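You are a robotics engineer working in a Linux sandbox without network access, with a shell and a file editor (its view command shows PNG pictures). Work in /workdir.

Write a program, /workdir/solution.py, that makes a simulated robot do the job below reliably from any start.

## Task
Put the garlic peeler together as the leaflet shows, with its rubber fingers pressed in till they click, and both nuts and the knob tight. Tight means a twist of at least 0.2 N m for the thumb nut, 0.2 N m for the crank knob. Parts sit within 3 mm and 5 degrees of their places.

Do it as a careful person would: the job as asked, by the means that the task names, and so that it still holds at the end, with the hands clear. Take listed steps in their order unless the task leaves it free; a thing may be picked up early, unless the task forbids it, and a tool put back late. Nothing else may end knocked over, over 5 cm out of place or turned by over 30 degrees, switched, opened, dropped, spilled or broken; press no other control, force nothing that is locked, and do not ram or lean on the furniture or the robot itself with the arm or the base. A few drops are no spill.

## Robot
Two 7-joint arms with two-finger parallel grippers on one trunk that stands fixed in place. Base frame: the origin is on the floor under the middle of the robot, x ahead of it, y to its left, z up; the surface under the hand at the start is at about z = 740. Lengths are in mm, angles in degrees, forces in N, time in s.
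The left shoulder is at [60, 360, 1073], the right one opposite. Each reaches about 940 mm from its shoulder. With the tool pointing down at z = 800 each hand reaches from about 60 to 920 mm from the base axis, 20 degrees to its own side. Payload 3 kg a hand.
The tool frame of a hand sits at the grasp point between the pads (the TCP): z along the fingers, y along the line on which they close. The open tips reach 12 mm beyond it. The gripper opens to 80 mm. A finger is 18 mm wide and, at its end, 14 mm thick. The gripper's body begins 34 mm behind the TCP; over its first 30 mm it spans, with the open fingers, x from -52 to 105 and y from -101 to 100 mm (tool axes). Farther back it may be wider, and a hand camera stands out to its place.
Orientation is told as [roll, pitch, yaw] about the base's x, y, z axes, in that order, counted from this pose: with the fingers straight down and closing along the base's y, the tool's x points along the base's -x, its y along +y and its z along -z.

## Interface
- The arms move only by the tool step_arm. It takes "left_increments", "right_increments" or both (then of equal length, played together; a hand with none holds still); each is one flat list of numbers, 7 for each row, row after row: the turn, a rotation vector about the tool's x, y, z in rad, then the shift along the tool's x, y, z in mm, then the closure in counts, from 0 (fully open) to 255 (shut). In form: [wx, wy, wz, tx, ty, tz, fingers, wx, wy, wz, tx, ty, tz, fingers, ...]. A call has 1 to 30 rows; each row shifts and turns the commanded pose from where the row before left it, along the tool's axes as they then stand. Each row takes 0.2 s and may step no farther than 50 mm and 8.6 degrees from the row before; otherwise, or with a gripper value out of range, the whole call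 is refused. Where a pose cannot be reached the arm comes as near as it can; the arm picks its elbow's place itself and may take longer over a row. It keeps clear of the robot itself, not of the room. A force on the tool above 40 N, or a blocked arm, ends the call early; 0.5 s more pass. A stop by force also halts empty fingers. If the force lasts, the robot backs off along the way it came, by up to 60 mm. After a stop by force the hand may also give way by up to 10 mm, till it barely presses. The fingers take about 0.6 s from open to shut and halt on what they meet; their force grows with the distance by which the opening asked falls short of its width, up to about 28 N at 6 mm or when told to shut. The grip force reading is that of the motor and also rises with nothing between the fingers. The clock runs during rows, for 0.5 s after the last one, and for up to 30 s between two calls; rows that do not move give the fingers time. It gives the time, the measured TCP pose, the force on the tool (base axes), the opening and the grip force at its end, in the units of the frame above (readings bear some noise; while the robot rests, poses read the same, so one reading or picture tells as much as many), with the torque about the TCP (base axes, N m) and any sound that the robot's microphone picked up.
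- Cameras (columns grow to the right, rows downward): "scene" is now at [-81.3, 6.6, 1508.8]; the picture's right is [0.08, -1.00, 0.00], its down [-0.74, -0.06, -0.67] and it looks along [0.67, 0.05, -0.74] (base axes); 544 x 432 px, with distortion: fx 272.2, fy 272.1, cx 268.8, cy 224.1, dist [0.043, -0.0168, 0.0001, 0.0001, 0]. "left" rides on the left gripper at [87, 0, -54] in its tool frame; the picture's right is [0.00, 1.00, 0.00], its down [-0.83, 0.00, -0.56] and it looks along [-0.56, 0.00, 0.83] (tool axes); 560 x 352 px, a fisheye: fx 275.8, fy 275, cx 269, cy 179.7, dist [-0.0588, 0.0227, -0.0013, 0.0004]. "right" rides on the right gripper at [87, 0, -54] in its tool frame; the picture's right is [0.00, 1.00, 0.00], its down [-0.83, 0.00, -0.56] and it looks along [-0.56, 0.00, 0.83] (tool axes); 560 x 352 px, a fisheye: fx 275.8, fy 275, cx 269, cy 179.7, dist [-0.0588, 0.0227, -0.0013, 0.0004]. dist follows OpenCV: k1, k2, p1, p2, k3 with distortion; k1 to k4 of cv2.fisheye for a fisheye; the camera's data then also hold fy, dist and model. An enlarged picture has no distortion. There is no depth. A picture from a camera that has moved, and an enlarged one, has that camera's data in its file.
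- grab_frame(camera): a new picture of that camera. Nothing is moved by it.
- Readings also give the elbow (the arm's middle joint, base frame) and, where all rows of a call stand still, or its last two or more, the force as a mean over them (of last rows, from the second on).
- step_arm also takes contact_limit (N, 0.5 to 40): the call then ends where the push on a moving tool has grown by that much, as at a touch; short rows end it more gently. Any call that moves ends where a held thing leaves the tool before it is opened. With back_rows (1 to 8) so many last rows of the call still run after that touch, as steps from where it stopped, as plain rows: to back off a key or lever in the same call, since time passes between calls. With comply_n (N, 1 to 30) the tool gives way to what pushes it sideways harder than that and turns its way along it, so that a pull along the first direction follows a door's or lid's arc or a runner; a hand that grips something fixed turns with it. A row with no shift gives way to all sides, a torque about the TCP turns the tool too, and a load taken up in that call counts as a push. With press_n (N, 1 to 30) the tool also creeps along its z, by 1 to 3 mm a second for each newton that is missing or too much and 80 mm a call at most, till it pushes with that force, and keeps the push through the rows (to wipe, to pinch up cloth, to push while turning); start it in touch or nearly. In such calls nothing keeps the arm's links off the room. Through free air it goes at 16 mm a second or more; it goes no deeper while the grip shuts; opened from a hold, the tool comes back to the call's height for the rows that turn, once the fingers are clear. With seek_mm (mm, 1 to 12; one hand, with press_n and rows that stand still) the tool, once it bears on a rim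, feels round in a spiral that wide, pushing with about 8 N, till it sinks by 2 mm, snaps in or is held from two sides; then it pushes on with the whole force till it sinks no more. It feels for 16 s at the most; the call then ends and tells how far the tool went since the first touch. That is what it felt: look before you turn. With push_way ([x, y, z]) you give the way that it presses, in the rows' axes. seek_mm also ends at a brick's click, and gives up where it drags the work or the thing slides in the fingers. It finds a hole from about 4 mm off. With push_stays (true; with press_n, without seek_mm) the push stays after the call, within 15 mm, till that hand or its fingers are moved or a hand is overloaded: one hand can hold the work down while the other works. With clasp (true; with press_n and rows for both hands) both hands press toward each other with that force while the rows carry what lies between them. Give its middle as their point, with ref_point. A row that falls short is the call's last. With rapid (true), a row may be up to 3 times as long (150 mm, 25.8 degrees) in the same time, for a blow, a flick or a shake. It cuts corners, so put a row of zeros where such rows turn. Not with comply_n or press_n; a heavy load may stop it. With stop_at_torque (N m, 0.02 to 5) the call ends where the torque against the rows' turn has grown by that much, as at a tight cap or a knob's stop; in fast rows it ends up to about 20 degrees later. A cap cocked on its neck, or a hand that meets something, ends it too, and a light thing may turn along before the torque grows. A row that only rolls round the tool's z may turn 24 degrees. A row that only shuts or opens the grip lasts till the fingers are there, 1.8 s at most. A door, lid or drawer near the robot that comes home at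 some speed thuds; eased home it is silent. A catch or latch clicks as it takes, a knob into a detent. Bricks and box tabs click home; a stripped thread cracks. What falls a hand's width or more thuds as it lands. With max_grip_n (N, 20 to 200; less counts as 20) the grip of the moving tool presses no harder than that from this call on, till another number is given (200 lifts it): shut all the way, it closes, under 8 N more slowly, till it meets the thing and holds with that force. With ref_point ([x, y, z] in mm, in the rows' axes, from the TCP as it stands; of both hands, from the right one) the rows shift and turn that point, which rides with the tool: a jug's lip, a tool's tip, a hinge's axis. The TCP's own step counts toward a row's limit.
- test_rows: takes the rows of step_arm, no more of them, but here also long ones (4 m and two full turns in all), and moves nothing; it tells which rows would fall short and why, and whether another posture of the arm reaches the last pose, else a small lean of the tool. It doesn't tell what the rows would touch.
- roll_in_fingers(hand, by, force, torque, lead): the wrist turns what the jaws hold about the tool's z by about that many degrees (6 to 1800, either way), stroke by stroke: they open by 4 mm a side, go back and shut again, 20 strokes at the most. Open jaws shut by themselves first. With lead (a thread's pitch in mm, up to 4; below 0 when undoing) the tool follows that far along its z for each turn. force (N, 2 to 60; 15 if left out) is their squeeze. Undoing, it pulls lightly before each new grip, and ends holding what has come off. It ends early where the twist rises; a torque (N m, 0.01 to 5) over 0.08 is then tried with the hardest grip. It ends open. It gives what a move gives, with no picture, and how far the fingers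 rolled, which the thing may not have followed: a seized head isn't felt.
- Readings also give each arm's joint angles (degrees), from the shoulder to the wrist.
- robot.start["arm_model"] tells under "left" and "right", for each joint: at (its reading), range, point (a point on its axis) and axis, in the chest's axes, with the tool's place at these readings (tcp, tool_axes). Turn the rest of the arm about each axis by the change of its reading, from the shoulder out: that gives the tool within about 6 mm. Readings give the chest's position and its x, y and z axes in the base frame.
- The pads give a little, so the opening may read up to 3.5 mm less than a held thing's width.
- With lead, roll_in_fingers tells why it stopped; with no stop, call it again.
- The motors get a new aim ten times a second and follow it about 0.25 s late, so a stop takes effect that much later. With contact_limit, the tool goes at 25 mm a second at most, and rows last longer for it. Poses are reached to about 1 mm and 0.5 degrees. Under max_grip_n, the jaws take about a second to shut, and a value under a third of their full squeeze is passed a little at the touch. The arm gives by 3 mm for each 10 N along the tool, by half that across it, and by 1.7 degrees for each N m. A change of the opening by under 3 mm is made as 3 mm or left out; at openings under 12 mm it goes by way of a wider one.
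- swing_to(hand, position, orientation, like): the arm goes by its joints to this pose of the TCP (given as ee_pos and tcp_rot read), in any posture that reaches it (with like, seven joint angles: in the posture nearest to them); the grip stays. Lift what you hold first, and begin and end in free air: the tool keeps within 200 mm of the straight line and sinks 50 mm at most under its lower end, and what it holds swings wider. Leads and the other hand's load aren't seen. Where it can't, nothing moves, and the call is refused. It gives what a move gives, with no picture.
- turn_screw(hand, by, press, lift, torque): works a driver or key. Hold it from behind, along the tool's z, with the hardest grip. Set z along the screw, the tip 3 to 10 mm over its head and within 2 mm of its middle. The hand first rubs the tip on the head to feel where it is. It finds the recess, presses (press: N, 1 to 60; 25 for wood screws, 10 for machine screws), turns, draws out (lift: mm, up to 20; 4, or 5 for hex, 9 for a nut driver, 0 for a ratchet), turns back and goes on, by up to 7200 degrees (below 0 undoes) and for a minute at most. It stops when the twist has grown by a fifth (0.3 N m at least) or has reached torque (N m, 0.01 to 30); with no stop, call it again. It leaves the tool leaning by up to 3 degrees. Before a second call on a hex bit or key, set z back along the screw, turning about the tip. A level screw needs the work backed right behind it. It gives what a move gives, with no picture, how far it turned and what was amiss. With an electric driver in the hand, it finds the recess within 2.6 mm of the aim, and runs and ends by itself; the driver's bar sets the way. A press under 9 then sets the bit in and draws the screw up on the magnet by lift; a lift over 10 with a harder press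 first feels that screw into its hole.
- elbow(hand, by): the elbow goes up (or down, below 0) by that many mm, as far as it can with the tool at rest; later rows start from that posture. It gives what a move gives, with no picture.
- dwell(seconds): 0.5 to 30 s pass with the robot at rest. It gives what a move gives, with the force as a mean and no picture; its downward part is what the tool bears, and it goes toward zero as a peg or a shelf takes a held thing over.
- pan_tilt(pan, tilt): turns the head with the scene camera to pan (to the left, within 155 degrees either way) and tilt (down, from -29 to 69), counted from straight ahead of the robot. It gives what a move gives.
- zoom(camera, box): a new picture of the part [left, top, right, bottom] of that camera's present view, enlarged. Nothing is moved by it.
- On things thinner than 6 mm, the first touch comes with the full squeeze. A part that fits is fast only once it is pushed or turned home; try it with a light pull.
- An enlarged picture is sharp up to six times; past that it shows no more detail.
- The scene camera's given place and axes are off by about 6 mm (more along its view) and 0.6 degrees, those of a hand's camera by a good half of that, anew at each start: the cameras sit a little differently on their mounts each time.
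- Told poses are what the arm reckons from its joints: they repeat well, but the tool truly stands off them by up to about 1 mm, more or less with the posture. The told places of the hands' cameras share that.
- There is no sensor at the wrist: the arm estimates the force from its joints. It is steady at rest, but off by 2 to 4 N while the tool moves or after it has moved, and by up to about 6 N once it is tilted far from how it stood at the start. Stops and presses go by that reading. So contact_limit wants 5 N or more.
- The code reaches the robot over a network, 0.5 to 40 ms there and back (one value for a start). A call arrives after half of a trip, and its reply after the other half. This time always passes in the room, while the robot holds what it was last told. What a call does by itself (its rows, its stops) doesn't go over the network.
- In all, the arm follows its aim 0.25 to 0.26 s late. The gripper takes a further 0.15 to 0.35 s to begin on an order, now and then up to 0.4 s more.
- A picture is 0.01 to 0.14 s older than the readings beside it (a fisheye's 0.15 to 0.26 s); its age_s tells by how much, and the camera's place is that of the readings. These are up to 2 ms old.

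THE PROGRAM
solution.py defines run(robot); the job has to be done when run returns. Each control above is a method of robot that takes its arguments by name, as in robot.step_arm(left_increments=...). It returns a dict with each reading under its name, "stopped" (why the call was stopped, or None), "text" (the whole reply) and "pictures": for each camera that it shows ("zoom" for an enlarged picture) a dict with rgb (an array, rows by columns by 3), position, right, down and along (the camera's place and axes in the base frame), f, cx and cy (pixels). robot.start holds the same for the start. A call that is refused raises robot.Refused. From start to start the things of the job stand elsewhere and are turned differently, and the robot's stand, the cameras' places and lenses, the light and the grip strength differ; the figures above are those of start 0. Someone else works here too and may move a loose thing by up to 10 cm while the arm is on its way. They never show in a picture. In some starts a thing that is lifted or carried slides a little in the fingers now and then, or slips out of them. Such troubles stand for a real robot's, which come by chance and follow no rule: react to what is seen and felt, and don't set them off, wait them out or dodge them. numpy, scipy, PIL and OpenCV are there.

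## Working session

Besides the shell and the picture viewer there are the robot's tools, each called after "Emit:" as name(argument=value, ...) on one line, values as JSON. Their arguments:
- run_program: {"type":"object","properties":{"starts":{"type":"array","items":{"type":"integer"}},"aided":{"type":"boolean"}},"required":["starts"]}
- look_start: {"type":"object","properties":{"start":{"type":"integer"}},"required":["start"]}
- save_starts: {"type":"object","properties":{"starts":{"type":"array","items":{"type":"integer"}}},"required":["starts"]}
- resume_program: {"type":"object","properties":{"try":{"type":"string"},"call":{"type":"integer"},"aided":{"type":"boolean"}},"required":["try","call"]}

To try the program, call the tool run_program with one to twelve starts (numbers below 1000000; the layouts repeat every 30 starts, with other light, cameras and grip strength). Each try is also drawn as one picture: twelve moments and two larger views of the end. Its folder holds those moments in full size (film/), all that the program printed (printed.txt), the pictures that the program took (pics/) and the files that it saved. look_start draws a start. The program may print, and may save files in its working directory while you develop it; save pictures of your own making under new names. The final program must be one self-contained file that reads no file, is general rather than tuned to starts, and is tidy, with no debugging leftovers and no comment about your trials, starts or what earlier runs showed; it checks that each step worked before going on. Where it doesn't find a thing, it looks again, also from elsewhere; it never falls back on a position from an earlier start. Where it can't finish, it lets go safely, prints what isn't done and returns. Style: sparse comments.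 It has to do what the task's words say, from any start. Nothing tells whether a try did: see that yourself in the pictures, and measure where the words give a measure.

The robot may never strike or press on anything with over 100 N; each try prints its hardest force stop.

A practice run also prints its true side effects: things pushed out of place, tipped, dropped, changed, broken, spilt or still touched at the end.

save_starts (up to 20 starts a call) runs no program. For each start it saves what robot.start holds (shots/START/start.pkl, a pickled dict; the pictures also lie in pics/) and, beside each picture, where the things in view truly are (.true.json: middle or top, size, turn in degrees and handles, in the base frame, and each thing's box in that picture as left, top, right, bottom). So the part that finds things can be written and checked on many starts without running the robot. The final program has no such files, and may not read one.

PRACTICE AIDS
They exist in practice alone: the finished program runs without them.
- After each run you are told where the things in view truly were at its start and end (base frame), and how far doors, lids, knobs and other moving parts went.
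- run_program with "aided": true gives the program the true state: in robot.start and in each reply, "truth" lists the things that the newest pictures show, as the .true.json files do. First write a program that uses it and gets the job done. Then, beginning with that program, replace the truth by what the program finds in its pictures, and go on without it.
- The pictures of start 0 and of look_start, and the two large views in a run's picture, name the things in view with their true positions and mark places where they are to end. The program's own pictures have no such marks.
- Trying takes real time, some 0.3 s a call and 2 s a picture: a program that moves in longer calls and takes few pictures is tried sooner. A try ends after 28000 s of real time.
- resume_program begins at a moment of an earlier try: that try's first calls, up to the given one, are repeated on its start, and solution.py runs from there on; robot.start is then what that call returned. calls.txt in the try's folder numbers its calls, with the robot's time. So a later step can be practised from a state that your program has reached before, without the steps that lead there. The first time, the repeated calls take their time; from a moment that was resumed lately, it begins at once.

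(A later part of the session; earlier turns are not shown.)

```bash
cd /workdir; cat src/g_steps.py
```

```text
# ---------------------------------------------------------------- the steps of the leaflet

STEPS = ['pan', 'rotor'] + ['finger'] * 6 + ['shaft', 'drum', 'bar', 'nut', 'nut', 'bush', 'crank', 'knob']
PITCH = 1.5
FIRM = 31

# What a part is centred by, and its height over the table. Counted from its place: how high it is clear of all,
# where it can first meet something, and how far it has to sink by a light touch. Last, the push that it gets.
Seat = namedtuple('Seat', 'on height clear contact entered push')
SEATS = {
    'pan': Seat('base', 14, 38, 11, 8, 0),
    'rotor': Seat('base', 25, 27, 17, 3, 18),
    'finger': Seat('rotor', 27, 16, 8, 4, 18),
    'shaft': Seat('rotor', 45.5, 45, 14.1, 3, 20),
    'drum': Seat('rotor', 18.5, 124, 18, 8, 0),
    'bar': Seat('base', 92, 50, 24, 3, 12),
    'nut': Seat('base', 102, 24, 14, 11.5, 10),
    'bush': Seat('bar', 92, 50, 28, 6, 28),
    'crank': Seat('shaft', 110, 32, 11, 3, 20),
    'knob': Seat('shaft', 122, 22, 11, 9.5, 10),
}
CRANK_STOP = shift(77, -27.5, 144) @ facing(180, -80)


class Assembly(Workbench):
    sighted = False

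    def support(self, kind):
        return next((thing for thing in self.all(SEATS[kind].on) if thing.fitted), self.first('base'))

    def goals(self, kind):
        """The poses that a part of this kind may take next."""
        support = self.support(kind)
        T = flat(*support.place[:2], TABLE + SEATS[kind].height, bearing(support.pose[:, 0]))
        if kind in COUNTS:
            places = [T @ shift(*p) for p in (ROTOR_HOLES if kind == 'finger' else ((POST, 0), (-POST, 0)))]
            taken = [thing.place for thing in self.all(kind) if thing.fitted]
            places = [U for U in places if all(norm(U[:2, 3] - p[:2]) > 15 for p in taken)]
            return turned(max(places, key=lambda U: U[0, 3]) if kind == 'finger' else places[0], 15)
        return turned(T, {'crank': 60, 'knob': 20}.get(kind, SYMMETRY[kind]))

    def on_thread(self, thing):
        """Whether a nut or the knob sits on its stud, where a pull would lift what lies under it."""
        if thing.kind not in THREADED or lean(thing.pose) > 8:
            return False
        x, y, z = thing.place - self.goals(thing.kind)[0][:3, 3]
        return np.hypot(x, y) < 3.5 and -3 < z < SEATS[thing.kind].entered + 1

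    def lift(self, arm):
        if not self.on_thread(arm.load):
            super().lift(arm)

    def best_goal(self, arm, thing, grip):
        goals = [shift(z=2) @ T for T in self.goals(thing.kind)]
        _, goal = easiest(arm, goals, grip, thing, SEATS[thing.kind].clear + 20)
        return None if goal is None else shift(z=-2) @ goal

    def planner(self, thing, arms):
        """How to take a part: to fit it, to pass it to the other hand, or to tip it up."""
        kind = thing.kind
        if lean(thing.pose) < 45:
            grips = [FROM_THE_TOP[kind]] if kind == 'finger' else GRIPS[kind]
            return choose(arms, thing, self.goals(kind), grips, SEATS[kind].clear + 20)
        if kind not in FROM_THE_TOP:
            return choose(arms, thing, None, tumbled_pinches(thing, (48, 43)))
        givers = [arm for arm in arms if self.best_goal(arm.other, thing, FROM_THE_TOP[kind]) is not None]
        return choose(givers, thing, None, GRIPS[kind] if kind == 'finger' else tumbled_pinches(thing, (0,)))

    def clear_ahead(self):
        """Sets aside what could no longer be gripped when its turn comes."""
        for other in [part for part in self.loose() if norm(part.place - self.first('base').place) < 260] * 2:
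            earlier = {part: self.goals(part.kind)[0] for part in self.loose(STEPS[:STEPS.index(other.kind)])}
            alone = {part: AWAY for part in self.loose() if part is not other} | earlier
            if earlier and other.kind != 'shaft' and not suppose(alone, self.grippable, other):
                with suppress(Stuck):
                    self.set_aside(other, lambda: suppose(earlier, self.planner, other, self.arms))

    def look_ahead(self, thing):
        """Has the hand that will fit a part measure its seat while still empty; returns the arm that is to take it."""
        kind = thing.kind
        arm, grip, _, goal, _ = self.planner(thing, self.arms)
        seat = apply(self.goals(kind)[0], thing.cloud)
        covered = ((thing.bounds[0] < seat.max(0)) & (thing.bounds[1] > seat.min(0)))[:2].all()
        self.sighted = self.support(kind).fitted and not covered
        if self.sighted and lean(thing.pose) < 45:
            self.sight_seat(arm, kind, goal, grip.tool)
        elif self.sighted and kind in FROM_THE_TOP:
            grip = FROM_THE_TOP[kind]
            self.sight_seat(arm.other, kind, self.best_goal(arm.other, thing, grip), grip.tool)
        return arm

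    def fetch(self, kind):
        """Gets a part of this kind into the hand that will fit it."""
        parts = self.loose([kind])
        if not parts:
            raise Trouble(f'cannot find a {kind}')
        parts = [part for part in parts if part.bounds[0, 2] > TABLE + 25] or parts
        self.clear_ahead()
        for _ in range(10):
            thing = cheapest(parts, lambda part: self.planner(part, self.arms))
            if not thing:
                thing = cheapest(parts, self.grippable) or parts[0]
                self.set_aside(thing, lambda: self.planner(thing, self.arms))
                continue
            arm = self.look_ahead(thing)
            plan = self.take(thing, lambda _: self.planner(thing, [arm]))
            if plan and lean(thing.pose) < 45:
                return plan.arm
            if plan and kind in FROM_THE_TOP:
                return self.hand_over(plan.arm)
            if plan:
                self.put_anywhere(plan.arm, facing(0, -24 if lean(thing.pose) < 135 else -31) @ plan.arm.hold)
        raise Trouble(f'cannot get hold of the {kind}')

    def hand_over(self, giver):
        """Passes a part that lay flat to the other hand, which takes it from its top."""
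        taker, thing = giver.other, giver.load
        grip = FROM_THE_TOP[thing.kind]
        for z, x in [(z, x) for z in range(830, 980, 30) for x in (470, 430, 510)]:
            offer = shift(x, 0, z) @ facing(-90 * giver.sign, -45)
            reach = offer @ giver.hold @ grip.tool
            if giver.room(offer) > 15 and min(self.clearance(reach @ shift(*back), 30, [thing])
                                              for back in ((0, 0, 0), (-45, 0, -70))) > 15:
                break
        giver.travel(offer)
        self.check_hold(giver)
        thing.pose = giver.pose @ giver.hold
        taker.open(28, wait=False)
        taker.travel(thing.pose @ grip.tool @ shift(z=-130))
        try:
            self.receive(taker, thing, grip)
        except Trouble:
            taker.open(28)
            taker.withdraw(100)
            taker.park()
            raise
        giver.open(28)
        taker.load = thing
        giver.withdraw(120)
        giver.park()
        return taker

    def receive(self, taker, thing, grip):
        reach, views, period = thing.pose @ grip.tool, [], thing.shape.period
        for back in ((-45, 0, -70), (0, 0, -30)):
            taker.glide(reach @ shift(*back), 30)
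            views.append(taker.look(apply(thing.pose, thing.shape.points), 8, thing)[0])
            slack = (3, 3, 1.5, 1, 1, 0.01 + period / 20)
            thing.pose, share = locate(views[-1], thing.shape, thing.pose, 4, period / 2, slack, reach)
            if share < 0.35:
                raise Trouble(f'the {thing.kind} is not seen by the other hand')
        thing.pose, _ = refine(views, thing.shape, thing.pose, reach, (3, 3, 3, 2, 2, 0.01), 1.5)
        roll = bearing((inv(thing.pose) @ reach)[:, 0])
        reach = thing.pose @ turn('z', roll) @ grip.tool
        taker.glide(reach @ shift(z=-22))
        taker.trim(reach @ shift(z=-22))
        if not taker.slide(reach[:3, 3] - taker.pose[:3, 3], 4, contact_limit=8):
            raise Trouble('the hands met')
        taker.hold = inv(taker.pose) @ thing.pose
        taker.shut()
        if taker.width < 8:
            raise Trouble(f'the other hand missed the {thing.kind}')

    def sight_seat(self, arm, kind, goal, grip):
        """Measures what the part is to sit on; returns the goal as corrected."""
        support, tool = self.support(kind), goal @ grip
        relative = inv(support.pose) @ goal
        arm.other.park()
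        if kind == 'bar':
            ends = []
            for x in (-POST, POST):
                self.measure(arm, support, tool, 'stud', shift(x))
                ends.append(apply(support.pose, (x, 0, 0)))
            support.move(flat(*np.mean(ends, 0), bearing(ends[1] - ends[0])))
        else:
            marks = {'pan': ('boss',), 'rotor': ('boss',), 'nut': ('stud', shift(relative[0, 3])),
                     'bush': ('bearing',), 'knob': ('stud', shift(z=-28.5))}
            self.measure(arm, support, tool, *marks.get(kind, ()))
        return support.pose @ relative

    def insert(self, arm):
        """Brings the load down into its place, or onto its thread; returns that place."""
        thing = arm.load
        seat = SEATS[thing.kind]
        if self.on_thread(thing):
            goal = shift(*thing.place[:2], TABLE + seat.height)
            arm.sink(goal[2, 3] - 1.5)
            return goal
        for attempt in range(3):
            self.check_hold(arm)
            goal = self.best_goal(arm, thing, Grip(inv(arm.hold), arm.girth, 0))
            if goal is None:
                break
            if attempt or not self.sighted:
                goal = self.sight_seat(arm, thing.kind, goal, inv(arm.hold))
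            arm.travel(shift(z=seat.clear) @ goal @ inv(arm.hold))
            self.check_hold(arm)
            if thing.kind in THREADED and (norm(arm.hold[:2, 3]) > 2.5 or lean(arm.hold) < 175):
                break
            arm.glide(shift(z=seat.clear) @ goal @ inv(arm.hold))
            self.snapped = False
            (self.lower_over_studs if thing.kind == 'bar' else self.lower)(arm, goal, seat.contact)
            left = thing.place[2] - goal[2, 3]
            if left > seat.entered and not seat.push:
                arm.stir(shift(z=left - 2) @ goal, 1.8)
                arm.sink(goal[2, 3] - 1.5)
            elif left > seat.entered and thing.kind != 'finger':
                arm.seek(min(seat.push, 20))
            if thing.kind in ('finger', 'bush') and not self.snapped:
                arm.press(seat.push)
            if thing.place[2] - goal[2, 3] < seat.entered:
                return goal
            arm.slide((0, 0, goal[2, 3] + seat.clear - thing.place[2]), 5, 3)
        raise Trouble(f'the {thing.kind} does not go in')

    def lower_over_studs(self, arm, goal, contact):
        """Sees that both studs have entered the bar; pushed with one end still on top, it would tilt and jam."""
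        tops = shift(z=contact) @ goal
        for size in (0, 1.8, 2.5, 3.2):
            self.lower(arm, shift(z=-2) @ tops, 2)
            if size:
                arm.stir(shift(z=-3.5) @ tops, size)
            arm.sink(tops[2, 3] - 6)
            self.check_hold(arm)
            if apply(arm.pose @ arm.hold, [(POST, 0, 0), (-POST, 0, 0)])[:, 2].max() < tops[2, 3] - 2.5:
                return arm.sink(goal[2, 3] - 1.5)
            arm.slide((0, 0, 20), 4, 3)
            self.check_hold(arm)
        raise Trouble('the bar does not go over the studs')

    def press_home(self, arm, goal):
        kind = arm.load.kind
        if kind == 'bush':
            self.tamp(arm, goal[2, 3] + 37, 18)
        elif kind == 'finger':
            if not self.snapped:
                arm.press(FIRM)
            if not self.snapped:
                self.tamp(arm, goal[2, 3] + 59, 0)
        elif SEATS[kind].push:
            arm.press(SEATS[kind].push)

    def tamp(self, arm, height, opening):
        """Pushes a part down with the fingertips on its top, where it cannot slide between them."""
        arm.open(arm.girth + PLAY)
        arm.slide((0, 0, height - arm.pose[2, 3]), 5)
        arm.counts = round(255 * (1 - opening / 80))
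        arm.play([], 1)
        arm.press(FIRM)

    def crank_stop(self, helper):
        """A pose in which the shut jaws keep the crank from going round, near the line of the posts."""
        base = self.first('base').pose
        base = base @ turn('z', 0 if base[1, 0] * helper.sign > 0 else 180)
        for a in sorted(range(-90, 91, 6), key=abs):
            stop = base @ turn('z', a) @ CRANK_STOP
            way = [stop @ shift(z=-back) for back in (0, 20, 50, 110)]
            if all(self.clearance(T, 0) > 2 and helper.strain(T) < 2 for T in way):
                return stop
        raise Trouble('the crank cannot be held')

    def screw_on(self, arm, goal):
        """Turns the load down and tells whether it got tight; for the knob the other hand holds the crank."""
        helper = arm.other if arm.load.kind == 'knob' else None
        if not helper:
            return self.turn_down(arm, goal)
        stop = self.crank_stop(helper)
        helper.counts = 255
        helper.travel(stop @ shift(z=-110))
        try:
            helper.slide(stop[:3, 3] - helper.pose[:3, 3], 8, contact_limit=8)
            return self.turn_down(arm, goal)
        finally:
            helper.withdraw(110)
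            helper.park()

    def turn_down(self, arm, goal):
        thing, left = arm.load, arm.load.place[2] - goal[2, 3]
        upright = arm.coordinates(goal @ GRIPS[thing.kind][0].tool) * (1, 1, 1, 0, 0, 0) + (0, 0, 0, 0, 0, 40)
        upright = shift(*-goal[:3, 3]) @ arm.from_coordinates(upright)
        for angle in (720, 720, 720, 360, 360, 360):
            arm.open(42, wait=False)
            reply = self.call('roll_in_fingers', hand=arm.side, by=angle, force=25, torque=0.28, lead=PITCH)
            left = max(0, left - PITCH * reply['fingers rolled'] / 360)
            thing.pose = shift(*thing.place[:2], goal[2, 3] + left)
            arm.glide(shift(*thing.place) @ upright)
            if (reply['stopped'] or left < 1) and self.tighten(arm, thing, upright):
                return left < 3
        return False

    def tighten(self, arm, thing, upright):
        """Twists until, twice running, the torque has risen or the part has stayed behind the slipping jaws."""
        firm, stopped, before = 0, False, np.nan
        for _ in range(7):
            view, _ = arm.look(apply(thing.pose, thing.shape.points), 10, thing)
            T, share = locate(view, thing.shape, thing.pose, 6, 30, (6, 6, 0.5, 0.01, 0.01, 3))
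            angle = bearing(T[:, 0]) if share > FOUND else np.nan
            firm = firm + 1 if stopped or abs(wrap(angle - before, 60)) < 11 else 0
            if share > FOUND:
                thing.pose = flat(*T[:2, 3], thing.place[2], angle)
            if firm == 2:
                return True
            arm.trim(shift(*thing.place) @ upright)
            stopped, before = arm.twist(), angle
            arm.glide(shift(*thing.place) @ upright)
        return False

    def fit(self, kind):
        for _ in range(2):
            arm = self.fetch(kind)
            thing = arm.load
            goal = self.insert(arm)
            if kind not in THREADED:
                self.press_home(arm, goal)
            elif not self.screw_on(arm, goal):
                print(f'Not done: the {kind} does not get tight')
            self.let_go(arm, arm.girth + PLAY + 2)
            if kind == 'finger' and not self.snapped:
                raise Lost(thing, 'has not clicked')
            if kind not in THREADED:
                thing.pose = goal
            if kind in THREADED or kind == 'finger' or self.sits(arm, thing):
                thing.pose = shift(z=goal[2, 3] - thing.place[2]) @ thing.pose
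                thing.fitted = self.support(kind).fitted = True
                return self.support(kind).riders.append(thing)
        raise Trouble(f'the {kind} does not sit in its place')

    def sits(self, arm, thing):
        place = thing.place
        self.spot(arm, thing, 9, 6)
        return norm(thing.place - place) < 4.5

    def look_at_seat(self, kind):
        """Returns a part that has fallen onto the place where it was to go."""
        goals = self.goals(kind)
        thing = Thing(kind, shift(z=10) @ goals[0])
        self.things = [other for other in self.things if other.fitted or other.kind != kind] + [thing]
        shape, arm = thing.shape, self.arms[int(thing.place[1] < 0)]
        around = Shape([], [apply(T, shape.points[::5]) + 10 * UP for T in goals])
        span, sweep = max(15, shape.radius / 3), 20 if kind == 'bar' else shape.period / 2
        arm.other.park()
        arm.travel(viewpoint(arm, facing(0), thing, around, np.eye(4)))
        view, _ = arm.look(around.points, span + 10, thing)
        guesses = [shift(z=z) @ goals[0] @ spin(tilt) for z in range(0, int(SEATS[kind].contact) + 6, 6)
                   for tilt in ((0, 0, 0), (8, 0, 0), (-8, 0, 0), (0, 8, 0), (0, -8, 0))]
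        slack = (6, 6, 3, 4, 4, 3 if sweep else 0.01)
        thing.pose, share = best_of((locate(view, shape, T, span, sweep, slack, T) for T in guesses), 0.9)
        if share < 0.65:
            raise Lost(thing, 'is not on its seat')
        self.support(kind).fitted = True
        return thing

    def survey(self, kind=None):
        fallen = []
        if kind in self.strayed:
            with suppress(Trouble):
                fallen.append(self.look_at_seat(kind))
        self.take_stock(self.scene_views(), fallen + self.all('leaflet'))
        self.look_around()
        for thing in self.loose(self.strayed.intersection(BULKY, [kind])) if not fallen else ():
            self.measure(self.arms[int(thing.place[1] < 0)], thing, facing(0))

    def tidy_up(self):
        """Brings back the bar's rails if the bar has fallen on them and pushed them away."""
        if 'bar' not in self.strayed:
            return
        self.survey()
        rails = self.first('rails')
        places = alike(rails, rails.origin)
        if min(norm(apply(T - rails.pose, rails.cloud), axis=1).max() for T in places) > 28:
            plan = self.take(rails, lambda arms: choose(arms, rails, places, RAIL_GRIPS))
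            self.put_down(required(plan, rails).arm, plan.goal @ plan.grip.tool @ plan.arm.hold)

    def persist(self, step, *arguments):
        """Does a step; after trouble it frees the hands, looks at the table anew and tries again."""
        self.doubts.clear()
        for attempt in range(12):
            try:
                if attempt:
                    self.free_hands()
                    self.survey(*arguments)
                return step(*arguments)
            except (Trouble, self.robot.Refused) as trouble:
                print(f'Trouble: {trouble}')
                if isinstance(trouble, Lost):
                    self.strayed.add(trouble.thing.kind)
        raise Trouble('giving up')

    def free_hands(self):
        for arm in self.arms:
            if arm.load and self.on_thread(arm.load):
                self.strayed.add(arm.load.kind)
                self.let_go(arm, arm.girth + PLAY)
            elif arm.load:
                arm.other.park()
                self.put_back(arm)
        for arm in self.arms:
            arm.park()


def run(robot):
    job = Assembly(robot)
    done = 0
    try:
        job.persist(job.get_bearings)
        for kind in STEPS:
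            job.persist(job.fit, kind)
            done += 1
        job.persist(job.tidy_up)
    except Trouble:
        print('Not done:', ', '.join(STEPS[done:]) or "putting back the bar's rails")
    try:
        job.persist(job.free_hands)
    except Trouble:
        print('Not done: clearing the hands')
```

```bash
cd /workdir; cat src/d_arm.py
```

```text
# ---------------------------------------------------------------- moving

def facing(yaw, pitch=0.0, roll=0.0):
    return turn('z', yaw) @ turn('y', pitch) @ turn('x', roll) @ np.diag([-1.0, 1.0, -1.0, 1.0])


def crust(low, high, step):
    axes = [np.linspace(a, b, int((b - a) / step) + 2) for a, b in zip(low, high)]
    grid = np.stack(np.meshgrid(*axes), -1).reshape(-1, 3)
    return grid[((grid == low) | (grid == high)).any(1)]


PALM = np.vstack([crust((-22, -101, -64), (22, 101, -34), 7), crust((-32, -101, -100), (32, 101, -64), 9),
                  crust((-53, -19, -88), (-22, 19, -42), 7), crust((22, -24, -90), (105, 24, -34), 7),
                  crust((-50, -95, -160), (50, 95, -100), 14), crust((-60, -60, -300), (60, 60, -160), 25)])
PALM_IN_VIEW = oblong(200, 100, 50) + (0, 137, 0)
AT_EASE = [-35, -32, -23, 143, -12, 67, -20]
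JAW = np.vstack([crust((-9, 0, -8), (9, 14, 12), 4), crust((-10.5, 0, -34), (10.5, 24, -12), 5)])
BETWEEN_JAWS = crust((-9, -40, -8), (9, 40, 12), 10)


def jaws(opening):
    return [(JAW + (0, opening / 2, 0)) * (1, side, 1) for side in (1, -1)]


class Cell:
    """The robot and what is known of the table before it."""

    def __init__(self, robot):
        self.robot = robot
        self.reading = robot.start
        self.things = []
        self.strayed = set()
        self.doubts = defaultdict(list)
        self.snapped = False
        self.luck = np.random.default_rng(0)
        self.scene = Camera('scene')
        self.head = np.array(robot.start['pictures']['scene']['position'])
        self.arms = [Arm(self, 'left'), Arm(self, 'right')]

    def call(self, control, **arguments):
        self.reading = getattr(self.robot, control)(**arguments)
        self.snapped |= 'snap' in self.reading['text'].partition('heard:')[2]
        return self.reading

    def zoom(self, camera, low, high):
        reply = self.robot.zoom(camera=camera.name, box=[float(v) for v in (*low, *high)])
        return reply['pictures']['zoom']

    def all(self, kind):
        return [thing for thing in self.things if thing.kind == kind]

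    def gap(self, points, ignore=()):
        """The distance from the points to the nearest thing, up to 30."""
        gap = 30.0
        low, high = points.min(0), points.max(0)
        for thing in self.things:
            first, last = thing.bounds + [[-max(gap, 0)], [max(gap, 0)]]
            if thing not in ignore and (low < last).all() and (high > first).all():
                near = points[((points > first) & (points < last)).all(1)]
                gap = min(gap, thing.distance(near).min()) if len(near) else gap
        return gap

    def clearance(self, tool, opening, ignore=()):
        palm, tips = apply(tool, PALM), apply(tool, np.vstack(jaws(opening)))
        if tips[:, 2].min() < TABLE - 1:
            return -1.0
        return min(self.gap(palm, ignore) - 2, palm[:, 2].min() - TABLE, self.gap(tips, ignore))


class Arm:
    def __init__(self, cell, side):
        self.cell, self.side = cell, side
        self.sign = 1 if side == 'left' else -1
        start = cell.robot.start
        model = start['arm_model'][side]
        self.lens = start['pictures'][side]
        self.camera = Camera(side)
        self.eyes = [inv(self.pose) @ camera_pose(self.lens)]
        self.zero, self.limits, self.axes = (np.array(model[k], float) for k in ('at', 'range', 'axis'))
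        self.pivots = np.array(model['point']) + start['chest position']
        self.home = self.aim = self.pose
        self.counts = 0
        self.load = self.hold = None
        self.girth = 0.0
        self.parked = False
        self.shunned = []

    def read(self, name):
        return self.cell.reading[f'{self.side}_{name}']

    @property
    def pose(self):
        roll, pitch, yaw = self.read('tcp_rot')
        return shift(*self.read('ee_pos')) @ facing(yaw, pitch, roll)

    @property
    def width(self):
        return self.read('grip_width')

    @property
    def other(self):
        return self.cell.arms[self.side == 'left']

    @property
    def eye(self):
        return np.mean(self.eyes, 0)

    def coordinates(self, T):
        """Radius and azimuth from the shoulder, height, tilt, and the wrist's twist from mid-range."""
        x, y, _ = T[:3, 3] - self.pivots[0]
        axis = np.cross(T[:3, 2], UP)
        tilt = axis / max(norm(axis), 1e-9) * (180 - lean(T))
        azimuth = bearing((x, y))
        twist = wrap(bearing(-(spin(-tilt) @ T)[:3, 0]) - azimuth + 45 * self.sign)
        return np.array([np.hypot(x, y), azimuth, T[2, 3], tilt[0], tilt[1], twist])

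    def from_coordinates(self, c):
        x, y, _ = self.pivots[0] + turn('z', c[1])[:3, 0] * c[0]
        return shift(x, y, c[2]) @ spin([c[3], c[4], 0]) @ facing(c[5] + c[1] - 45 * self.sign)

    def chain(self, q):
        """The tool's pose, the joints' axes and points on them."""
        links = np.array([spin(vector) for vector in self.axes * (q - self.zero)[:, None]])
        links[:, :3, 3] = self.pivots - np.einsum('kij,kj->ki', links[:, :3, :3], self.pivots)
        for k in range(1, 7):
            links[k] = links[k - 1] @ links[k]
        axes, pivots = np.einsum('kij,nkj->nki', links[:, :3, :3], np.array([self.axes, self.pivots]))
        return links[6] @ self.home, axes, pivots + links[:, :3, 3]

    def strain(self, goal):
        """How near its limits the arm is in a pose: 0 at ease, infinite out of reach."""
        radius, azimuth, _, _, _, twist = self.coordinates(goal)
        across = max(0, -self.sign * azimuth - 57) / 10
        if abs(twist) > 155 or across > 1 or norm(apply(goal, (0, 0, -207)) - self.pivots[0]) > 815:
            return np.inf
        failures = sum(norm(T[:3, 3] - goal[:3, 3]) < gap and angle_between(T, goal) < angle
                       for T, gap, angle in self.shunned)
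        strain = 0.2 * (twist / 150) ** 2 + across ** 2 + 1.5 * failures
        q = np.array([-self.sign * azimuth, (radius - 520) / 6, 0, 200 - radius / 6, 0, 55, self.sign * twist - 45])
        weights = np.array([1, 1, 0.1, 1, 1, 1, 1])
        for _ in range(16):
            T, axes, pivots = self.chain(q)
            error = np.concatenate([goal[:3, 3] - T[:3, 3], 200 * rotation_vector(goal @ inv(T))])
            if norm(error) < 1:
                room = np.abs(self.limits.T - q).min(0) - (0, 0, 0, 30, 0, 0, 0) * np.array(q[3] < 90)
                return strain + np.sum(np.square(np.maximum(0, 1 - room / 35)))
            J = np.vstack([np.cross(axes, T[:3, 3] - pivots).T, 200 * axes.T])
            step = np.degrees(weights * (J.T @ np.linalg.solve(J * weights @ J.T + 30 * np.eye(6), error)))
            q = np.clip(q + step / max(1, np.abs(step).max() / 25), self.limits[:, 0] + 5, self.limits[:, 1] - 5)
        return np.inf

    def play(self, poses, rest=0, **options):
        """Runs through the poses; tells whether it got to the end."""
        self.parked = False
        poses = list(poses)
        poses += [poses[-1] if poses else self.aim] * rest
        for k in range(0, len(poses), 30):
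            rows = []
            for T in poses[k:k + 30]:
                step, self.aim = inv(self.aim) @ T, T
                rows += [*rotation_vector(step), *step[:3, 3], self.counts]
            reply = self.cell.call('step_arm', **{self.side + '_increments': [float(v) for v in rows]}, **options)
            if reply['stopped']:
                self.aim = self.pose
            self.check_load()
            if reply['stopped']:
                return False
        return True

    def check_load(self):
        if self.load:
            self.load.pose = self.pose @ self.hold
            if self.width < 0.3 * self.girth - 1.5 or 'left the tool' in (self.cell.reading['stopped'] or ''):
                thing, self.load = self.load, None
                self.shut()
                if self.width < 2:
                    raise Lost(thing, 'slipped out of the fingers')
                self.load = thing
                raise Lost(thing, 'has turned in the fingers')

    def arc(self, start, goal, stride):
        a, b = self.coordinates(start), self.coordinates(goal)
        d = b - a
        length = np.hypot(norm(d[[0, 2]]), np.radians(d[1]) * max(a[0], b[0]))
        count = int(max(length / stride, np.hypot(norm(d[3:5]), d[1] + d[5]) / 7.5)) + 1
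        return [self.from_coordinates(a + d * (k + 1) / count) for k in range(count)]

    def slide(self, way, stride=20.0, rest=2, **options):
        count = int(norm(way) / stride) + 1
        return self.play([shift(*np.multiply(way, (k + 1) / count)) @ self.aim for k in range(count)], rest, **options)

    def glide(self, goal, stride=20.0, rest=3, **options):
        self.aim = self.pose
        return self.play(self.arc(self.aim, goal, stride), rest, **options)

    def withdraw(self, distance):
        self.slide(-self.pose[:3, 2] * 30, 8, 0)
        self.slide(-self.pose[:3, 2] * (distance - 30), 40, 0)

    def press(self, force):
        if self.slide((0, 0, -6 - 0.9 * force), 1.5, contact_limit=force):
            self.slide(self.pose[:3, 3] - self.aim[:3, 3])

    def seek(self, force):
        self.play([], 3, press_n=force, seek_mm=3, push_way=[float(v) for v in -self.pose[2, :3]])
        self.aim = self.pose

    def stir(self, middle, size):
        """Moves the load in a ring about a pose, then turns it to and fro there."""
        moves = [shift(*point) for point in ring(size, 0)[::2]]
        moves += [turn('z', size * k / 4) for k in (0, 1, 2, 3, 3, 2, 1, 0, -1, -2, -3, -3, -2, -1, 0)]
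        self.play([middle @ move @ inv(self.hold) for move in moves], 1)

    def sink(self, height):
        self.slide((0, 0, height - self.load.place[2]), 1.5, contact_limit=9)

    def twist(self):
        """Gives what lies between the jaws a quarter turn with the whole grip; tells whether the torque ended it."""
        counts = self.counts
        self.shut()
        free = self.play([self.aim @ turn('z', a) for a in range(5, 91, 5)], 2, stop_at_torque=0.55)
        self.counts = counts
        self.play([], 1)
        return not free

    def trim(self, goal, point=(0, 0, 0)):
        """Works off what the joints' friction leaves of the way to the goal."""
        for limit in (0.35, 0.5, 0.7):
            error = apply(goal, point) - apply(self.pose, point)
            if norm(error[:2]) < limit and abs(error[2]) < 1.2:
                return
            self.slide(error * 0.8)

    def room(self, tool):
        """The gap round the hand and its load; empty jaws count as a block, as they may shut on the way."""
        if self.load:
            opening, points = self.width, apply(tool @ self.hold, self.load.cloud)
        else:
            opening = max(self.width, 80 * (1 - self.counts / 255))
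            points = apply(tool, BETWEEN_JAWS * (1, opening / 80, 1))
        return min(self.cell.clearance(tool, opening, [self.load]), self.cell.gap(points, [self.load]),
                   points[:, 2].min() - TABLE)

    def travel(self, goal):
        """Goes to the goal by the lowest way that is clear."""
        if abs(self.read('joint angles')[2]) > 35:
            self.cell.call('elbow', hand=self.side, by=400)
        start = self.aim = self.pose
        routes, detours = [[goal]], []
        for height in np.arange(min(start[2, 3], goal[2, 3]) + 10, 1130, 25):
            a, b = (shift(z=max(0, height - T[2, 3])) @ T for T in (start, goal))
            routes.append([a, b, goal])
            detours.append([a, shift(x=-100) @ a, shift(x=-100) @ b, b, goal])
        for route in routes[:12] + detours[4:]:
            legs = list(zip([start] + route, route))
            checked = legs if len(legs) == 1 else legs[1:-1]
            need = min(22 if self.load else 14, 0.7 * self.room(checked[0][0]), 0.7 * self.room(checked[-1][1]))
            if (need > 6 or len(legs) == 1) and all(self.room(T) > max(need, 3)
                                                    for a, b in checked for T in self.arc(a, b, 20)):
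                break
        else:
            raise Trouble(f'the {self.side} arm has no clear way')
        path = []
        for a, b in legs:
            if norm(a - b) > 0.01:
                path += self.arc(a, b, 36 if self.load else 46) + [b]
        if self.load and len(path) > 2:
            path[-2:] = self.arc(path[-3], goal, 12)
        free = self.play(path, 3)
        for _ in range(3):
            if norm(self.pose[:3, 3] - goal[:3, 3]) < 3 and angle_between(self.pose, goal) < 1.5:
                return
            free = free and self.glide(goal)
        self.shunned.append((goal, 60, 25))
        raise Trouble(f'the {self.side} arm ' + ('falls short' if free else 'was stopped on its way'))

    def park(self):
        if self.parked:
            return
        position, yaw = [250, 700 * self.sign, 1100], 30 * self.sign
        try:
            self.travel(shift(*position) @ facing(yaw))
        except Trouble:
            self.glide(shift(z=max(0, 1020 - self.pose[2, 3])) @ self.pose)
            if self.pose[2, 3] < 960:
                raise
            self.cell.call('swing_to', hand=self.side, position=position, orientation=[0, 0, yaw], like=AT_EASE)
            self.aim = self.pose
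        self.parked = True

    def open(self, opening, wait=True):
        self.load = None
        self.counts = int(round(255 * (1 - max(opening, 14) / 80)))
        if wait:
            self.play([], 1)

    def shut(self):
        self.counts = 255
        self.play([], 1)
        self.play([], 2)
        self.girth = self.width

    def view(self, picture, tool, subject):
        blind = [apply(tool, jaw) for jaw in jaws(self.width)] + [apply(tool @ self.eye, PALM_IN_VIEW)]
        if self.load and self.load is not subject:
            blind += [apply(tool @ self.hold, solid) for solid in self.load.solids]
        if not self.other.parked:
            blind += [apply(self.other.pose, jaw) for jaw in jaws(self.other.width)]
        screens = [apply(thing.pose, solid) for thing in self.cell.things for solid in thing.solids
                   if thing not in (subject, self.load) and thing.kind != 'leaflet' and subject is not self.load]
        return View(picture, self.camera, blind, screens)

    def preview(self, tool, subject):
        right, down, along, position = (tool @ self.eye)[:3].T
        picture = dict(rgb=np.zeros((70, 130, 3)), position=position, right=right, down=down, along=along,
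                       f=44.0, cx=65.0, cy=35.0)
        return self.view(picture, tool, subject)

    def look(self, points, margin, subject):
        """An enlarged picture of the points."""
        lens = self.lens
        v = apply(inv(self.pose @ self.eye), points)
        r = np.maximum(norm(v[:, :2], axis=1), 1e-6)
        theta = np.minimum(np.arctan2(r, v[:, 2]), 1.3)
        bent = theta * np.polyval([*lens['dist'][::-1], 1], theta ** 2)
        uv = (lens['cx'], lens['cy']) + lens['f'] * v[:, :2] * (bent / r)[:, None]
        size = np.array(lens['rgb'].shape[1::-1])
        uv = np.clip(uv, (50, 0), size - (50, 0))
        half = max(47, np.ptp(uv, axis=0).max() / 2 + margin * lens['f'] / norm(v, axis=1).mean())
        half = np.minimum(half, size / 2 - (50, 0))
        middle = np.clip((uv.min(0) + uv.max(0)) / 2, half, size - half)
        picture = self.cell.zoom(self.camera, middle - half, middle + half)
        self.eyes.append(inv(self.pose) @ camera_pose(picture))
        tool = camera_pose(picture) @ inv(self.eye)
        return self.view(picture, tool, subject), tool
```

```bash
cd /workdir; cat dev/mock.py; cat dev/mk.py; ls dev; ls shots | head -80 | tr '\n' ' '; ls runs/045_start27
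```

```text
exec(open('/workdir/dev/truth.py').read())
from scipy.spatial.transform import Rotation
import os
class Mock:
    class Refused(Exception): pass
    def __init__(s,n):
        s.start=pickle.load(open(f'/workdir/shots/{n}/start.pkl','rb')); s.r=dict(s.start); s.n=n; s.calls=0; s.t=0; s.w=27; s.notes=[]; s.zooms=0
        s.P=pickle.load(open((glob.glob(f'/workdir/runs/007_start{n}/pics.pkl')+glob.glob(f'/workdir/runs/024_start{n}/pics.pkl'))[0],'rb'))
    def reply(s,**k):
        s.calls+=1; s.r=dict(s.r,stopped=None,text='heard: snap',t=s.t,**k); return s.r
    def note(s,m):
        import traceback
        m+=' in '+'<'.join(x.name for x in traceback.extract_stack()[-3:2:-1] if x.name not in('call','play','g','persist','run1','fit'))
        if not any(n.split(' in ')[1]==m.split(' in ')[1] and n[:8]==m[:8] for n in s.notes): s.notes.append(m)
    def step_arm(s,left_increments=None,right_increments=None,**o):
        json.dumps([left_increments,right_increments,o])
        arm=s.job.arms[left_increments is None]; rows=np.reshape(left_increments or right_increments,(-1,7)); T=arm.pose; h=arm.side
        assert 1<=len(rows)<=30
        for r in rows:
            a=np.degrees(norm(r[:3]))
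            assert norm(r[3:6])<=50 and (a<=8.6 or norm(r[:2])<1e-6 and a<24),r
            T=T@shift(*r[3:6])@spin(np.degrees(r[:3])); s.t+=0.2
            if norm(r[:6])>1e-6:
                if arm.strain(T)==np.inf: s.note('REACH %s %s'%(h,arm.coordinates(T).round()))
                ign=[t for t in s.job.things if t is arm.load or t.distance(T[None,:3,3])[0]<16]
                g=min(s.job.clearance(T,w,ign) for w in ({arm.width,round(80*(1-r[6]/255),1)} if not arm.load else [arm.width]))
                if g<-0.6 or g<3 and any(x.name=='travel' for x in __import__('traceback').extract_stack()): s.note('HIT %s %.0f at %s'%(h,g,T[:3,3].round()))
        s.t+=.5
        w=80*(1-rows[-1,6]/255)
        if rows[-1,6]==255: w=s.w
        e=Rotation.from_matrix(T[:3,:3]@np.diag([-1.,1,-1])).as_euler('xyz',degrees=True)
        return s.reply(**{h+'_ee_pos':T[:3,3].tolist(),h+'_tcp_rot':e.tolist(),h+'_grip_width':w,h+'_moment':[0,0,.4]})
    def pan_tilt(s,**k): return s.reply()
    dwell=elbow=pan_tilt
    def roll_in_fingers(s,**k): return s.reply(**{'fingers rolled':720.,k['hand']+'_grip_width':42})
    def grab_frame(s,camera): s.k=0; return dict(pictures=dict(scene=s.P[0]))
    def zoom(s,camera,box):
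        s.zooms+=1
        if camera=='scene': s.k+=1; return dict(pictures=dict(zoom=s.P[s.k]))
        assert box[0]>=0 and box[1]>=0 and box[2]<=560 and box[3]<=352,box
        arm=s.job.arms[camera=='right']; r,d,a,p=(arm.pose@arm.eyes[0])[:3].T
        return dict(pictures=dict(zoom=dict(rgb=np.zeros((50,50,3),np.uint8),position=p,right=r,down=d,along=a,f=30.,cx=25.,cy=25.)))
_loc,_ref=locate,refine
def locate(view,shape,T,*a): return _loc(view,shape,T,*a) if view.camera.name=='scene' else (T,.9)
def refine(views,shape,T,*a): return _ref(views,shape,T,*a) if views[0].camera.name=='scene' else (T,.9)
def pre(cls,name,fn):
    f=getattr(cls,name)
    def g(self,*a): fn(self,*a); return f(self,*a)
    setattr(cls,name,g)
pre(Workbench,'grasp',lambda s,arm,th,grip,rise:(setattr(s.robot,'w',14 if th.kind=='finger' and grip.width<30 else grip.width),s.robot.log.append('%s:%s'%(th.kind[:2],arm.side[0]))))
pre(Assembly,'receive',lambda s,*a:setattr(s.robot,'w',13))
pre(Assembly,'crank_stop',lambda s,*a:setattr(s.robot,'w',0))
pre(Assembly,'turn_down',lambda s,*a:setattr(s.robot,'w',27))
pre(Workbench,'put_down',lambda s,*a:s.robot.log.append('PUT'))
def run1(n):
    m=Mock(n); m.log=[]; job=m.job=Assembly(m); t0=time.time()
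    try:
        job.get_bearings()
        for k in STEPS: job.fit(k)
        job.free_hands()
    except Trouble as e: import traceback; m.notes.append('TROUBLE %s '%e+' < '.join(x.name for x in traceback.extract_tb(e.__traceback__)[:0:-1])+str([(t.kind,t.place.round().tolist()) for t in job.things if not t.fitted]))
    print(n,'%.0fs'%(time.time()-t0),'calls',m.calls,'zooms',m.zooms,'t %.0f'%m.t,' '.join(m.log)); [print('    ',x) for x in m.notes]; sys.stdout.flush()
if __name__=='__main__':
    for n in map(int,sys.argv[1:]): run1(n)
import sys,glob,json
# usage: mk.py final | mk.py LAST [statefile] [v]
src=''.join(open(f).read() for f in sorted(glob.glob('/workdir/src/[a-z]_*.py')))
a=sys.argv[1:]
if a[0]!='final':
    st=next((json.load(open(x)) for x in a if x.endswith('.json')),None)
    for x in a:
        if x.startswith('from='): st['step']=int(x[5:])
    src+=open('/workdir/dev/hook.py').read()+'\nLAST=%d\nVERBOSE=%s\nSTATE=%r\n'%(int(a[0]),'v' in a,st)
    for x in a:
        if x.endswith('.py'): src+=open(x).read()
    if st: print('resume call',st['call'])
open('/workdir/solution.py','w').write(src); compile(src,'solution.py','exec')
cal0.pkl
dry.py
dryall.sh
e1.py
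e2.py
e3.py
e4.py
e5.py
ex.py
fuzz.py
hook.py
lg.py
map.py
mk.py
mk.sh
mock.py
mock2.py
mount0.pkl
ov.py
pf.py
pf2.py
st.py
sv.py
truth.py
tv.py
vis0.py
x_bar.py
x_big.py
x_drop.py
x_fall.py
x_thread.py
x_three.py
xlib.py
0 1 10 11 12 13 14 15 16 17 18 19 2 3 4 5 6 7 8 9 calls.txt
film
film.png
pics
printed.txt
solution.py
```

Emit:
save_starts(starts=[20,21,22,23,24,25,26,27,28,29])

```text
shots/20: start.pkl, pics/000_scene.true.json, pics/000_right.true.json, pics/000_left.true.json
shots/21: start.pkl, pics/000_scene.true.json, pics/000_right.true.json, pics/000_left.true.json
shots/22: start.pkl, pics/000_scene.true.json, pics/000_right.true.json, pics/000_left.true.json
shots/23: start.pkl, pics/000_scene.true.json, pics/000_right.true.json, pics/000_left.true.json
shots/24: start.pkl, pics/000_scene.true.json, pics/000_right.true.json, pics/000_left.true.json
shots/25: start.pkl, pics/000_scene.true.json, pics/000_right.true.json, pics/000_left.true.json
shots/26: start.pkl, pics/000_scene.true.json, pics/000_right.true.json, pics/000_left.true.json
shots/27: start.pkl, pics/000_scene.true.json, pics/000_right.true.json, pics/000_left.true.json
shots/28: start.pkl, pics/000_scene.true.json, pics/000_right.true.json, pics/000_left.true.json
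shots/29: start.pkl, pics/000_scene.true.json, pics/000_right.true.json, pics/000_left.true.json
```

```bash
cd /workdir; cat dev/truth.py; cat dev/mock2.py; cat dev/fuzz.py; ls runs/045_start27/pics | head -20; head -30 runs/045_start27/calls.txt | cut -c1-200; cat runs/045_start27/pics/$(ls runs/045_start27/pics | grep json | sed -n 5p) | head -c 900
```

```text
import glob,pickle,json,time,sys
exec(''.join(open(f).read() for f in sorted(glob.glob('/workdir/src/[a-z]_*.py'))))
np.set_printoptions(suppress=True,precision=1,linewidth=170)
NAMES={'peeler base':'base','skin pan':'pan','peeler rotor':'rotor','drive shaft':'shaft','peeling drum':'drum','bearing bar':'bar','brass bush':'bush','peeler crank':'crank','rubber finger':'finger','thumb nut':'nut'}
def surveyed(s):
    class R: start=pickle.load(open(f'/workdir/shots/{s}/start.pkl','rb'))
    job=Assembly(R()); f=f'/tmp/sv{s}.pkl'
    import os
    if os.path.exists(f):
        th,tab=pickle.load(open(f,'rb')); job.things=[Thing(k,p) for k,p in th]; job.top=Chart.__new__(Chart); job.top.table=tab
    else:
        P=pickle.load(open(glob.glob(f'/workdir/runs/007_start{s}/pics.pkl')[0] if glob.glob(f'/workdir/runs/007_start{s}/pics.pkl') else f'/workdir/runs/024_start{s}/pics.pkl','rb')); job.take_stock([View(p,job.scene) for p in P[1:]])
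        pickle.dump(([(t.kind,t.pose) for t in job.things],job.top.table),open(f,'wb'))
    return job
def load(run,k):
    st,name,T,span,sweep,slack,frame,U=pickle.load(open(sorted(glob.glob('/workdir/runs/%s*/o/%03d.pkl'%(run,k)))[0],'rb'))
    v=View.__new__(View); v.__dict__.update(st); c=Camera(st['camera'][0]); c.mount=st['camera'][1]; v.camera=c
    v.rgb=cv2.imdecode(st['rgb'],1); v.image=cv2.GaussianBlur(v.rgb.astype(np.float32),(0,0),1.0)
    return v,name,T,span,sweep,slack,frame,U
def state(path,s):
    class R: start=pickle.load(open(f'/workdir/shots/{s}/start.pkl','rb'))
    st=json.load(open(path)); job=Assembly(R())
    job.things=[Thing(k,np.array(p)) for k,p,f,r in st['things']]
    for t,(k,p,f,r) in zip(job.things,st['things']): t.fitted=f; t.riders=[job.things[i] for i in r]
    job.top=Chart.__new__(Chart); job.top.table=np.zeros(Chart.SIZE[::-1],np.uint8); cv2.fillConvexPoly(job.top.table,np.array(st['table'],np.int32),1)
    return job
src=open('/workdir/dev/mock.py').read(); exec(src[:src.index("if __name__")])
import traceback
def run2(n):
    m=Mock(n); m.log=[]; job=m.job=Assembly(m); job.get_bearings(); job.clear_ahead=lambda k:None
    for kind in ('nut','bush','knob','shaft','crank'):
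        th=job.loose([kind])[0]; home=th.pose
        for other in job.loose([kind])[1:]: job.things.remove(other)
        for S in TUMBLES[kind][0]:
            t0=time.time(); m.log=[]; m.notes=[]
            th.pose=job.free_spots(th,S,45)[7]; th.seen=False; job.strayed.add(kind)
            try:
                arm=job.fetch(kind); r='ok %s lean %.0f'%(arm.side,lean(arm.hold))
                if kind=='shaft': job.put_back(arm); r+=' put %.0f'%lean(th.pose)
            except Trouble as e: r='TROUBLE %s '%e+' < '.join(x.name for x in traceback.extract_tb(e.__traceback__)[:0:-1])
            for a in job.arms: a.load=None; a.park()
            print(n,kind,'%.0f'%lean(S),r,' '.join(m.log),'%.0fs'%(time.time()-t0),m.notes); sys.stdout.flush()
        th.pose=home
for n in map(int,sys.argv[1:]): run2(n)
exec(open('/workdir/dev/mock.py').read().split("def run1")[0])
import traceback,random,builtins
R=random.Random()
_l2=locate
def locate(view,shape,T,*a):
    if view.camera.name=='scene' or not ON[0]: return _l2(view,shape,T,*a)
    r=R.random()
    if r<0.04: return shift(R.gauss(0,3),R.gauss(0,3))@T@spin([R.gauss(0,4) for _ in range(3)]),R.uniform(0,.8)
    return T,(0.1 if BAD[0]>0 else .9)
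ON=[0]; BAD=[0]
class Fz(Mock):
    def note(s,m): pass
    def zoom(s,camera,box):
        BAD[0]=1 if ON[0] and R.random()<0.02 else 0
        return Mock.zoom(s,camera,box)
    def swing_to(s,hand,position,orientation,like): return s.reply(**{hand+'_ee_pos':position,hand+'_tcp_rot':orientation})
    def step_arm(s,left_increments=None,right_increments=None,**o):
        key='left_increments' if left_increments else 'right_increments'; rows=left_increments or right_increments
        arm=s.job.arms[left_increments is None]; stop=None
        r=R.random() if ON[0] else 1
        if r<(0.1 if 'contact_limit' in o else 0.004): stop='force'
        elif arm.load and r<0.015+0.1*('contact_limit' in o): stop='the held thing left the tool'
        if stop: rows=rows[:7*R.randint(1,len(rows)//7)]
        out=Mock.step_arm(s,**{key:rows},**o); out['stopped']=stop
        if R.random()<0.2: out['text']=''
        if stop and 'left the' in stop: out[arm.side+'_grip_width']=0
        return out
    def roll_in_fingers(s,**k):
        if R.random()<0.05: raise s.Refused('no')
        return Mock.roll_in_fingers(s,**k)
_stock=Workbench.take_stock
def take_stock(self,views,keep=()):
    if not ON[0]: return _stock(self,views,keep)
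    for t in self.loose():
        if t.kind in self.strayed and t not in keep and (t.bounds[0,2]>TABLE+14 or R.random()<.3):
            st=R.choice([np.eye(4)]+TUMBLES.get(t.kind,[[]])[0]) if t.kind!='finger' else inv(LYING)
            for _ in range(50):
                T=shift(R.uniform(330,750),R.uniform(-400,450))@set_down(t,turn('z',R.uniform(0,360))@st)
                if self.gap(apply(T,t.cloud),[t])>1: break
            t.pose=T
        t.seen=False
    for kind in self.missing():
        if kind in GRIPS: self.things.append(Thing(kind,resting(kind,R.uniform(330,500),R.uniform(-400,400),R.uniform(0,360))))
Workbench.take_stock=take_stock
Workbench.look_around=lambda self: None
def run2(n,seed):
    R.seed(seed); ON[0]=0; m=Fz(n); m.log=[]; job=m.job=Assembly(m); t0=time.time(); tr=[]
    globals()['print']=lambda *a: tr.append(' '.join(map(str,a)).replace('Trouble: ','').replace('the ',''))
    k=None
    try:
        job.get_bearings(); ON[0]=1
        for k in STEPS: job.persist(job.fit,k)
        job.persist(job.free_hands); res='ok'
    except Trouble as e: res='gave up at %s: %s'%(k,tr[-4:])
    except Exception: res='CRASH '+traceback.format_exc()[-900:]
    builtins.print(n,seed,'%.0fs'%(time.time()-t0),len(tr),'troubles',res,flush=True)
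a=int(sys.argv[1])
for seed in range(a,a+40): run2(seed%20,seed)
000_left.json
000_left.png
000_right.json
000_right.png
000_scene.json
000_scene.png
006_scene.json
006_scene.png
007_zoom.json
007_zoom.png
008_zoom.json
008_zoom.png
009_zoom.json
009_zoom.png
010_zoom.json
010_zoom.png
011_zoom.json
011_zoom.png
012_zoom.json
012_zoom.png
1 5.0 s step_arm
2 9.1 s step_arm
3 10.2 s pan_tilt
4 11.2 s dwell
5 11.2 s grab_frame
6 11.3 s zoom
7 11.3 s zoom
8 11.3 s zoom
9 11.4 s zoom
10 11.4 s zoom
11 11.5 s zoom
12 22.4 s step_arm
13 22.4 s zoom
14 25.6 s step_arm
15 25.6 s zoom
16 28.3 s step_arm
17 28.3 s zoom
18 32.2 s step_arm
19 32.2 s zoom
20 37.3 s step_arm
21 37.3 s zoom
22 43.9 s step_arm
23 48.7 s step_arm
24 48.7 s zoom
25 52.0 s step_arm
26 52.0 s zoom
27 54.7 s step_arm
28 54.7 s zoom
29 58.6 s step_arm
30 58.6 s zoom
{"position": [-83.4, 4.1, 1505.7], "right": [0.0511, -0.9987, 0.0], "down": [-0.7648, -0.0391, -0.6431], "along": [0.6422, 0.0329, -0.7658], "f": 724.3, "cx": -150.8, "cy": 79.3, "age_s": 0.043}
```

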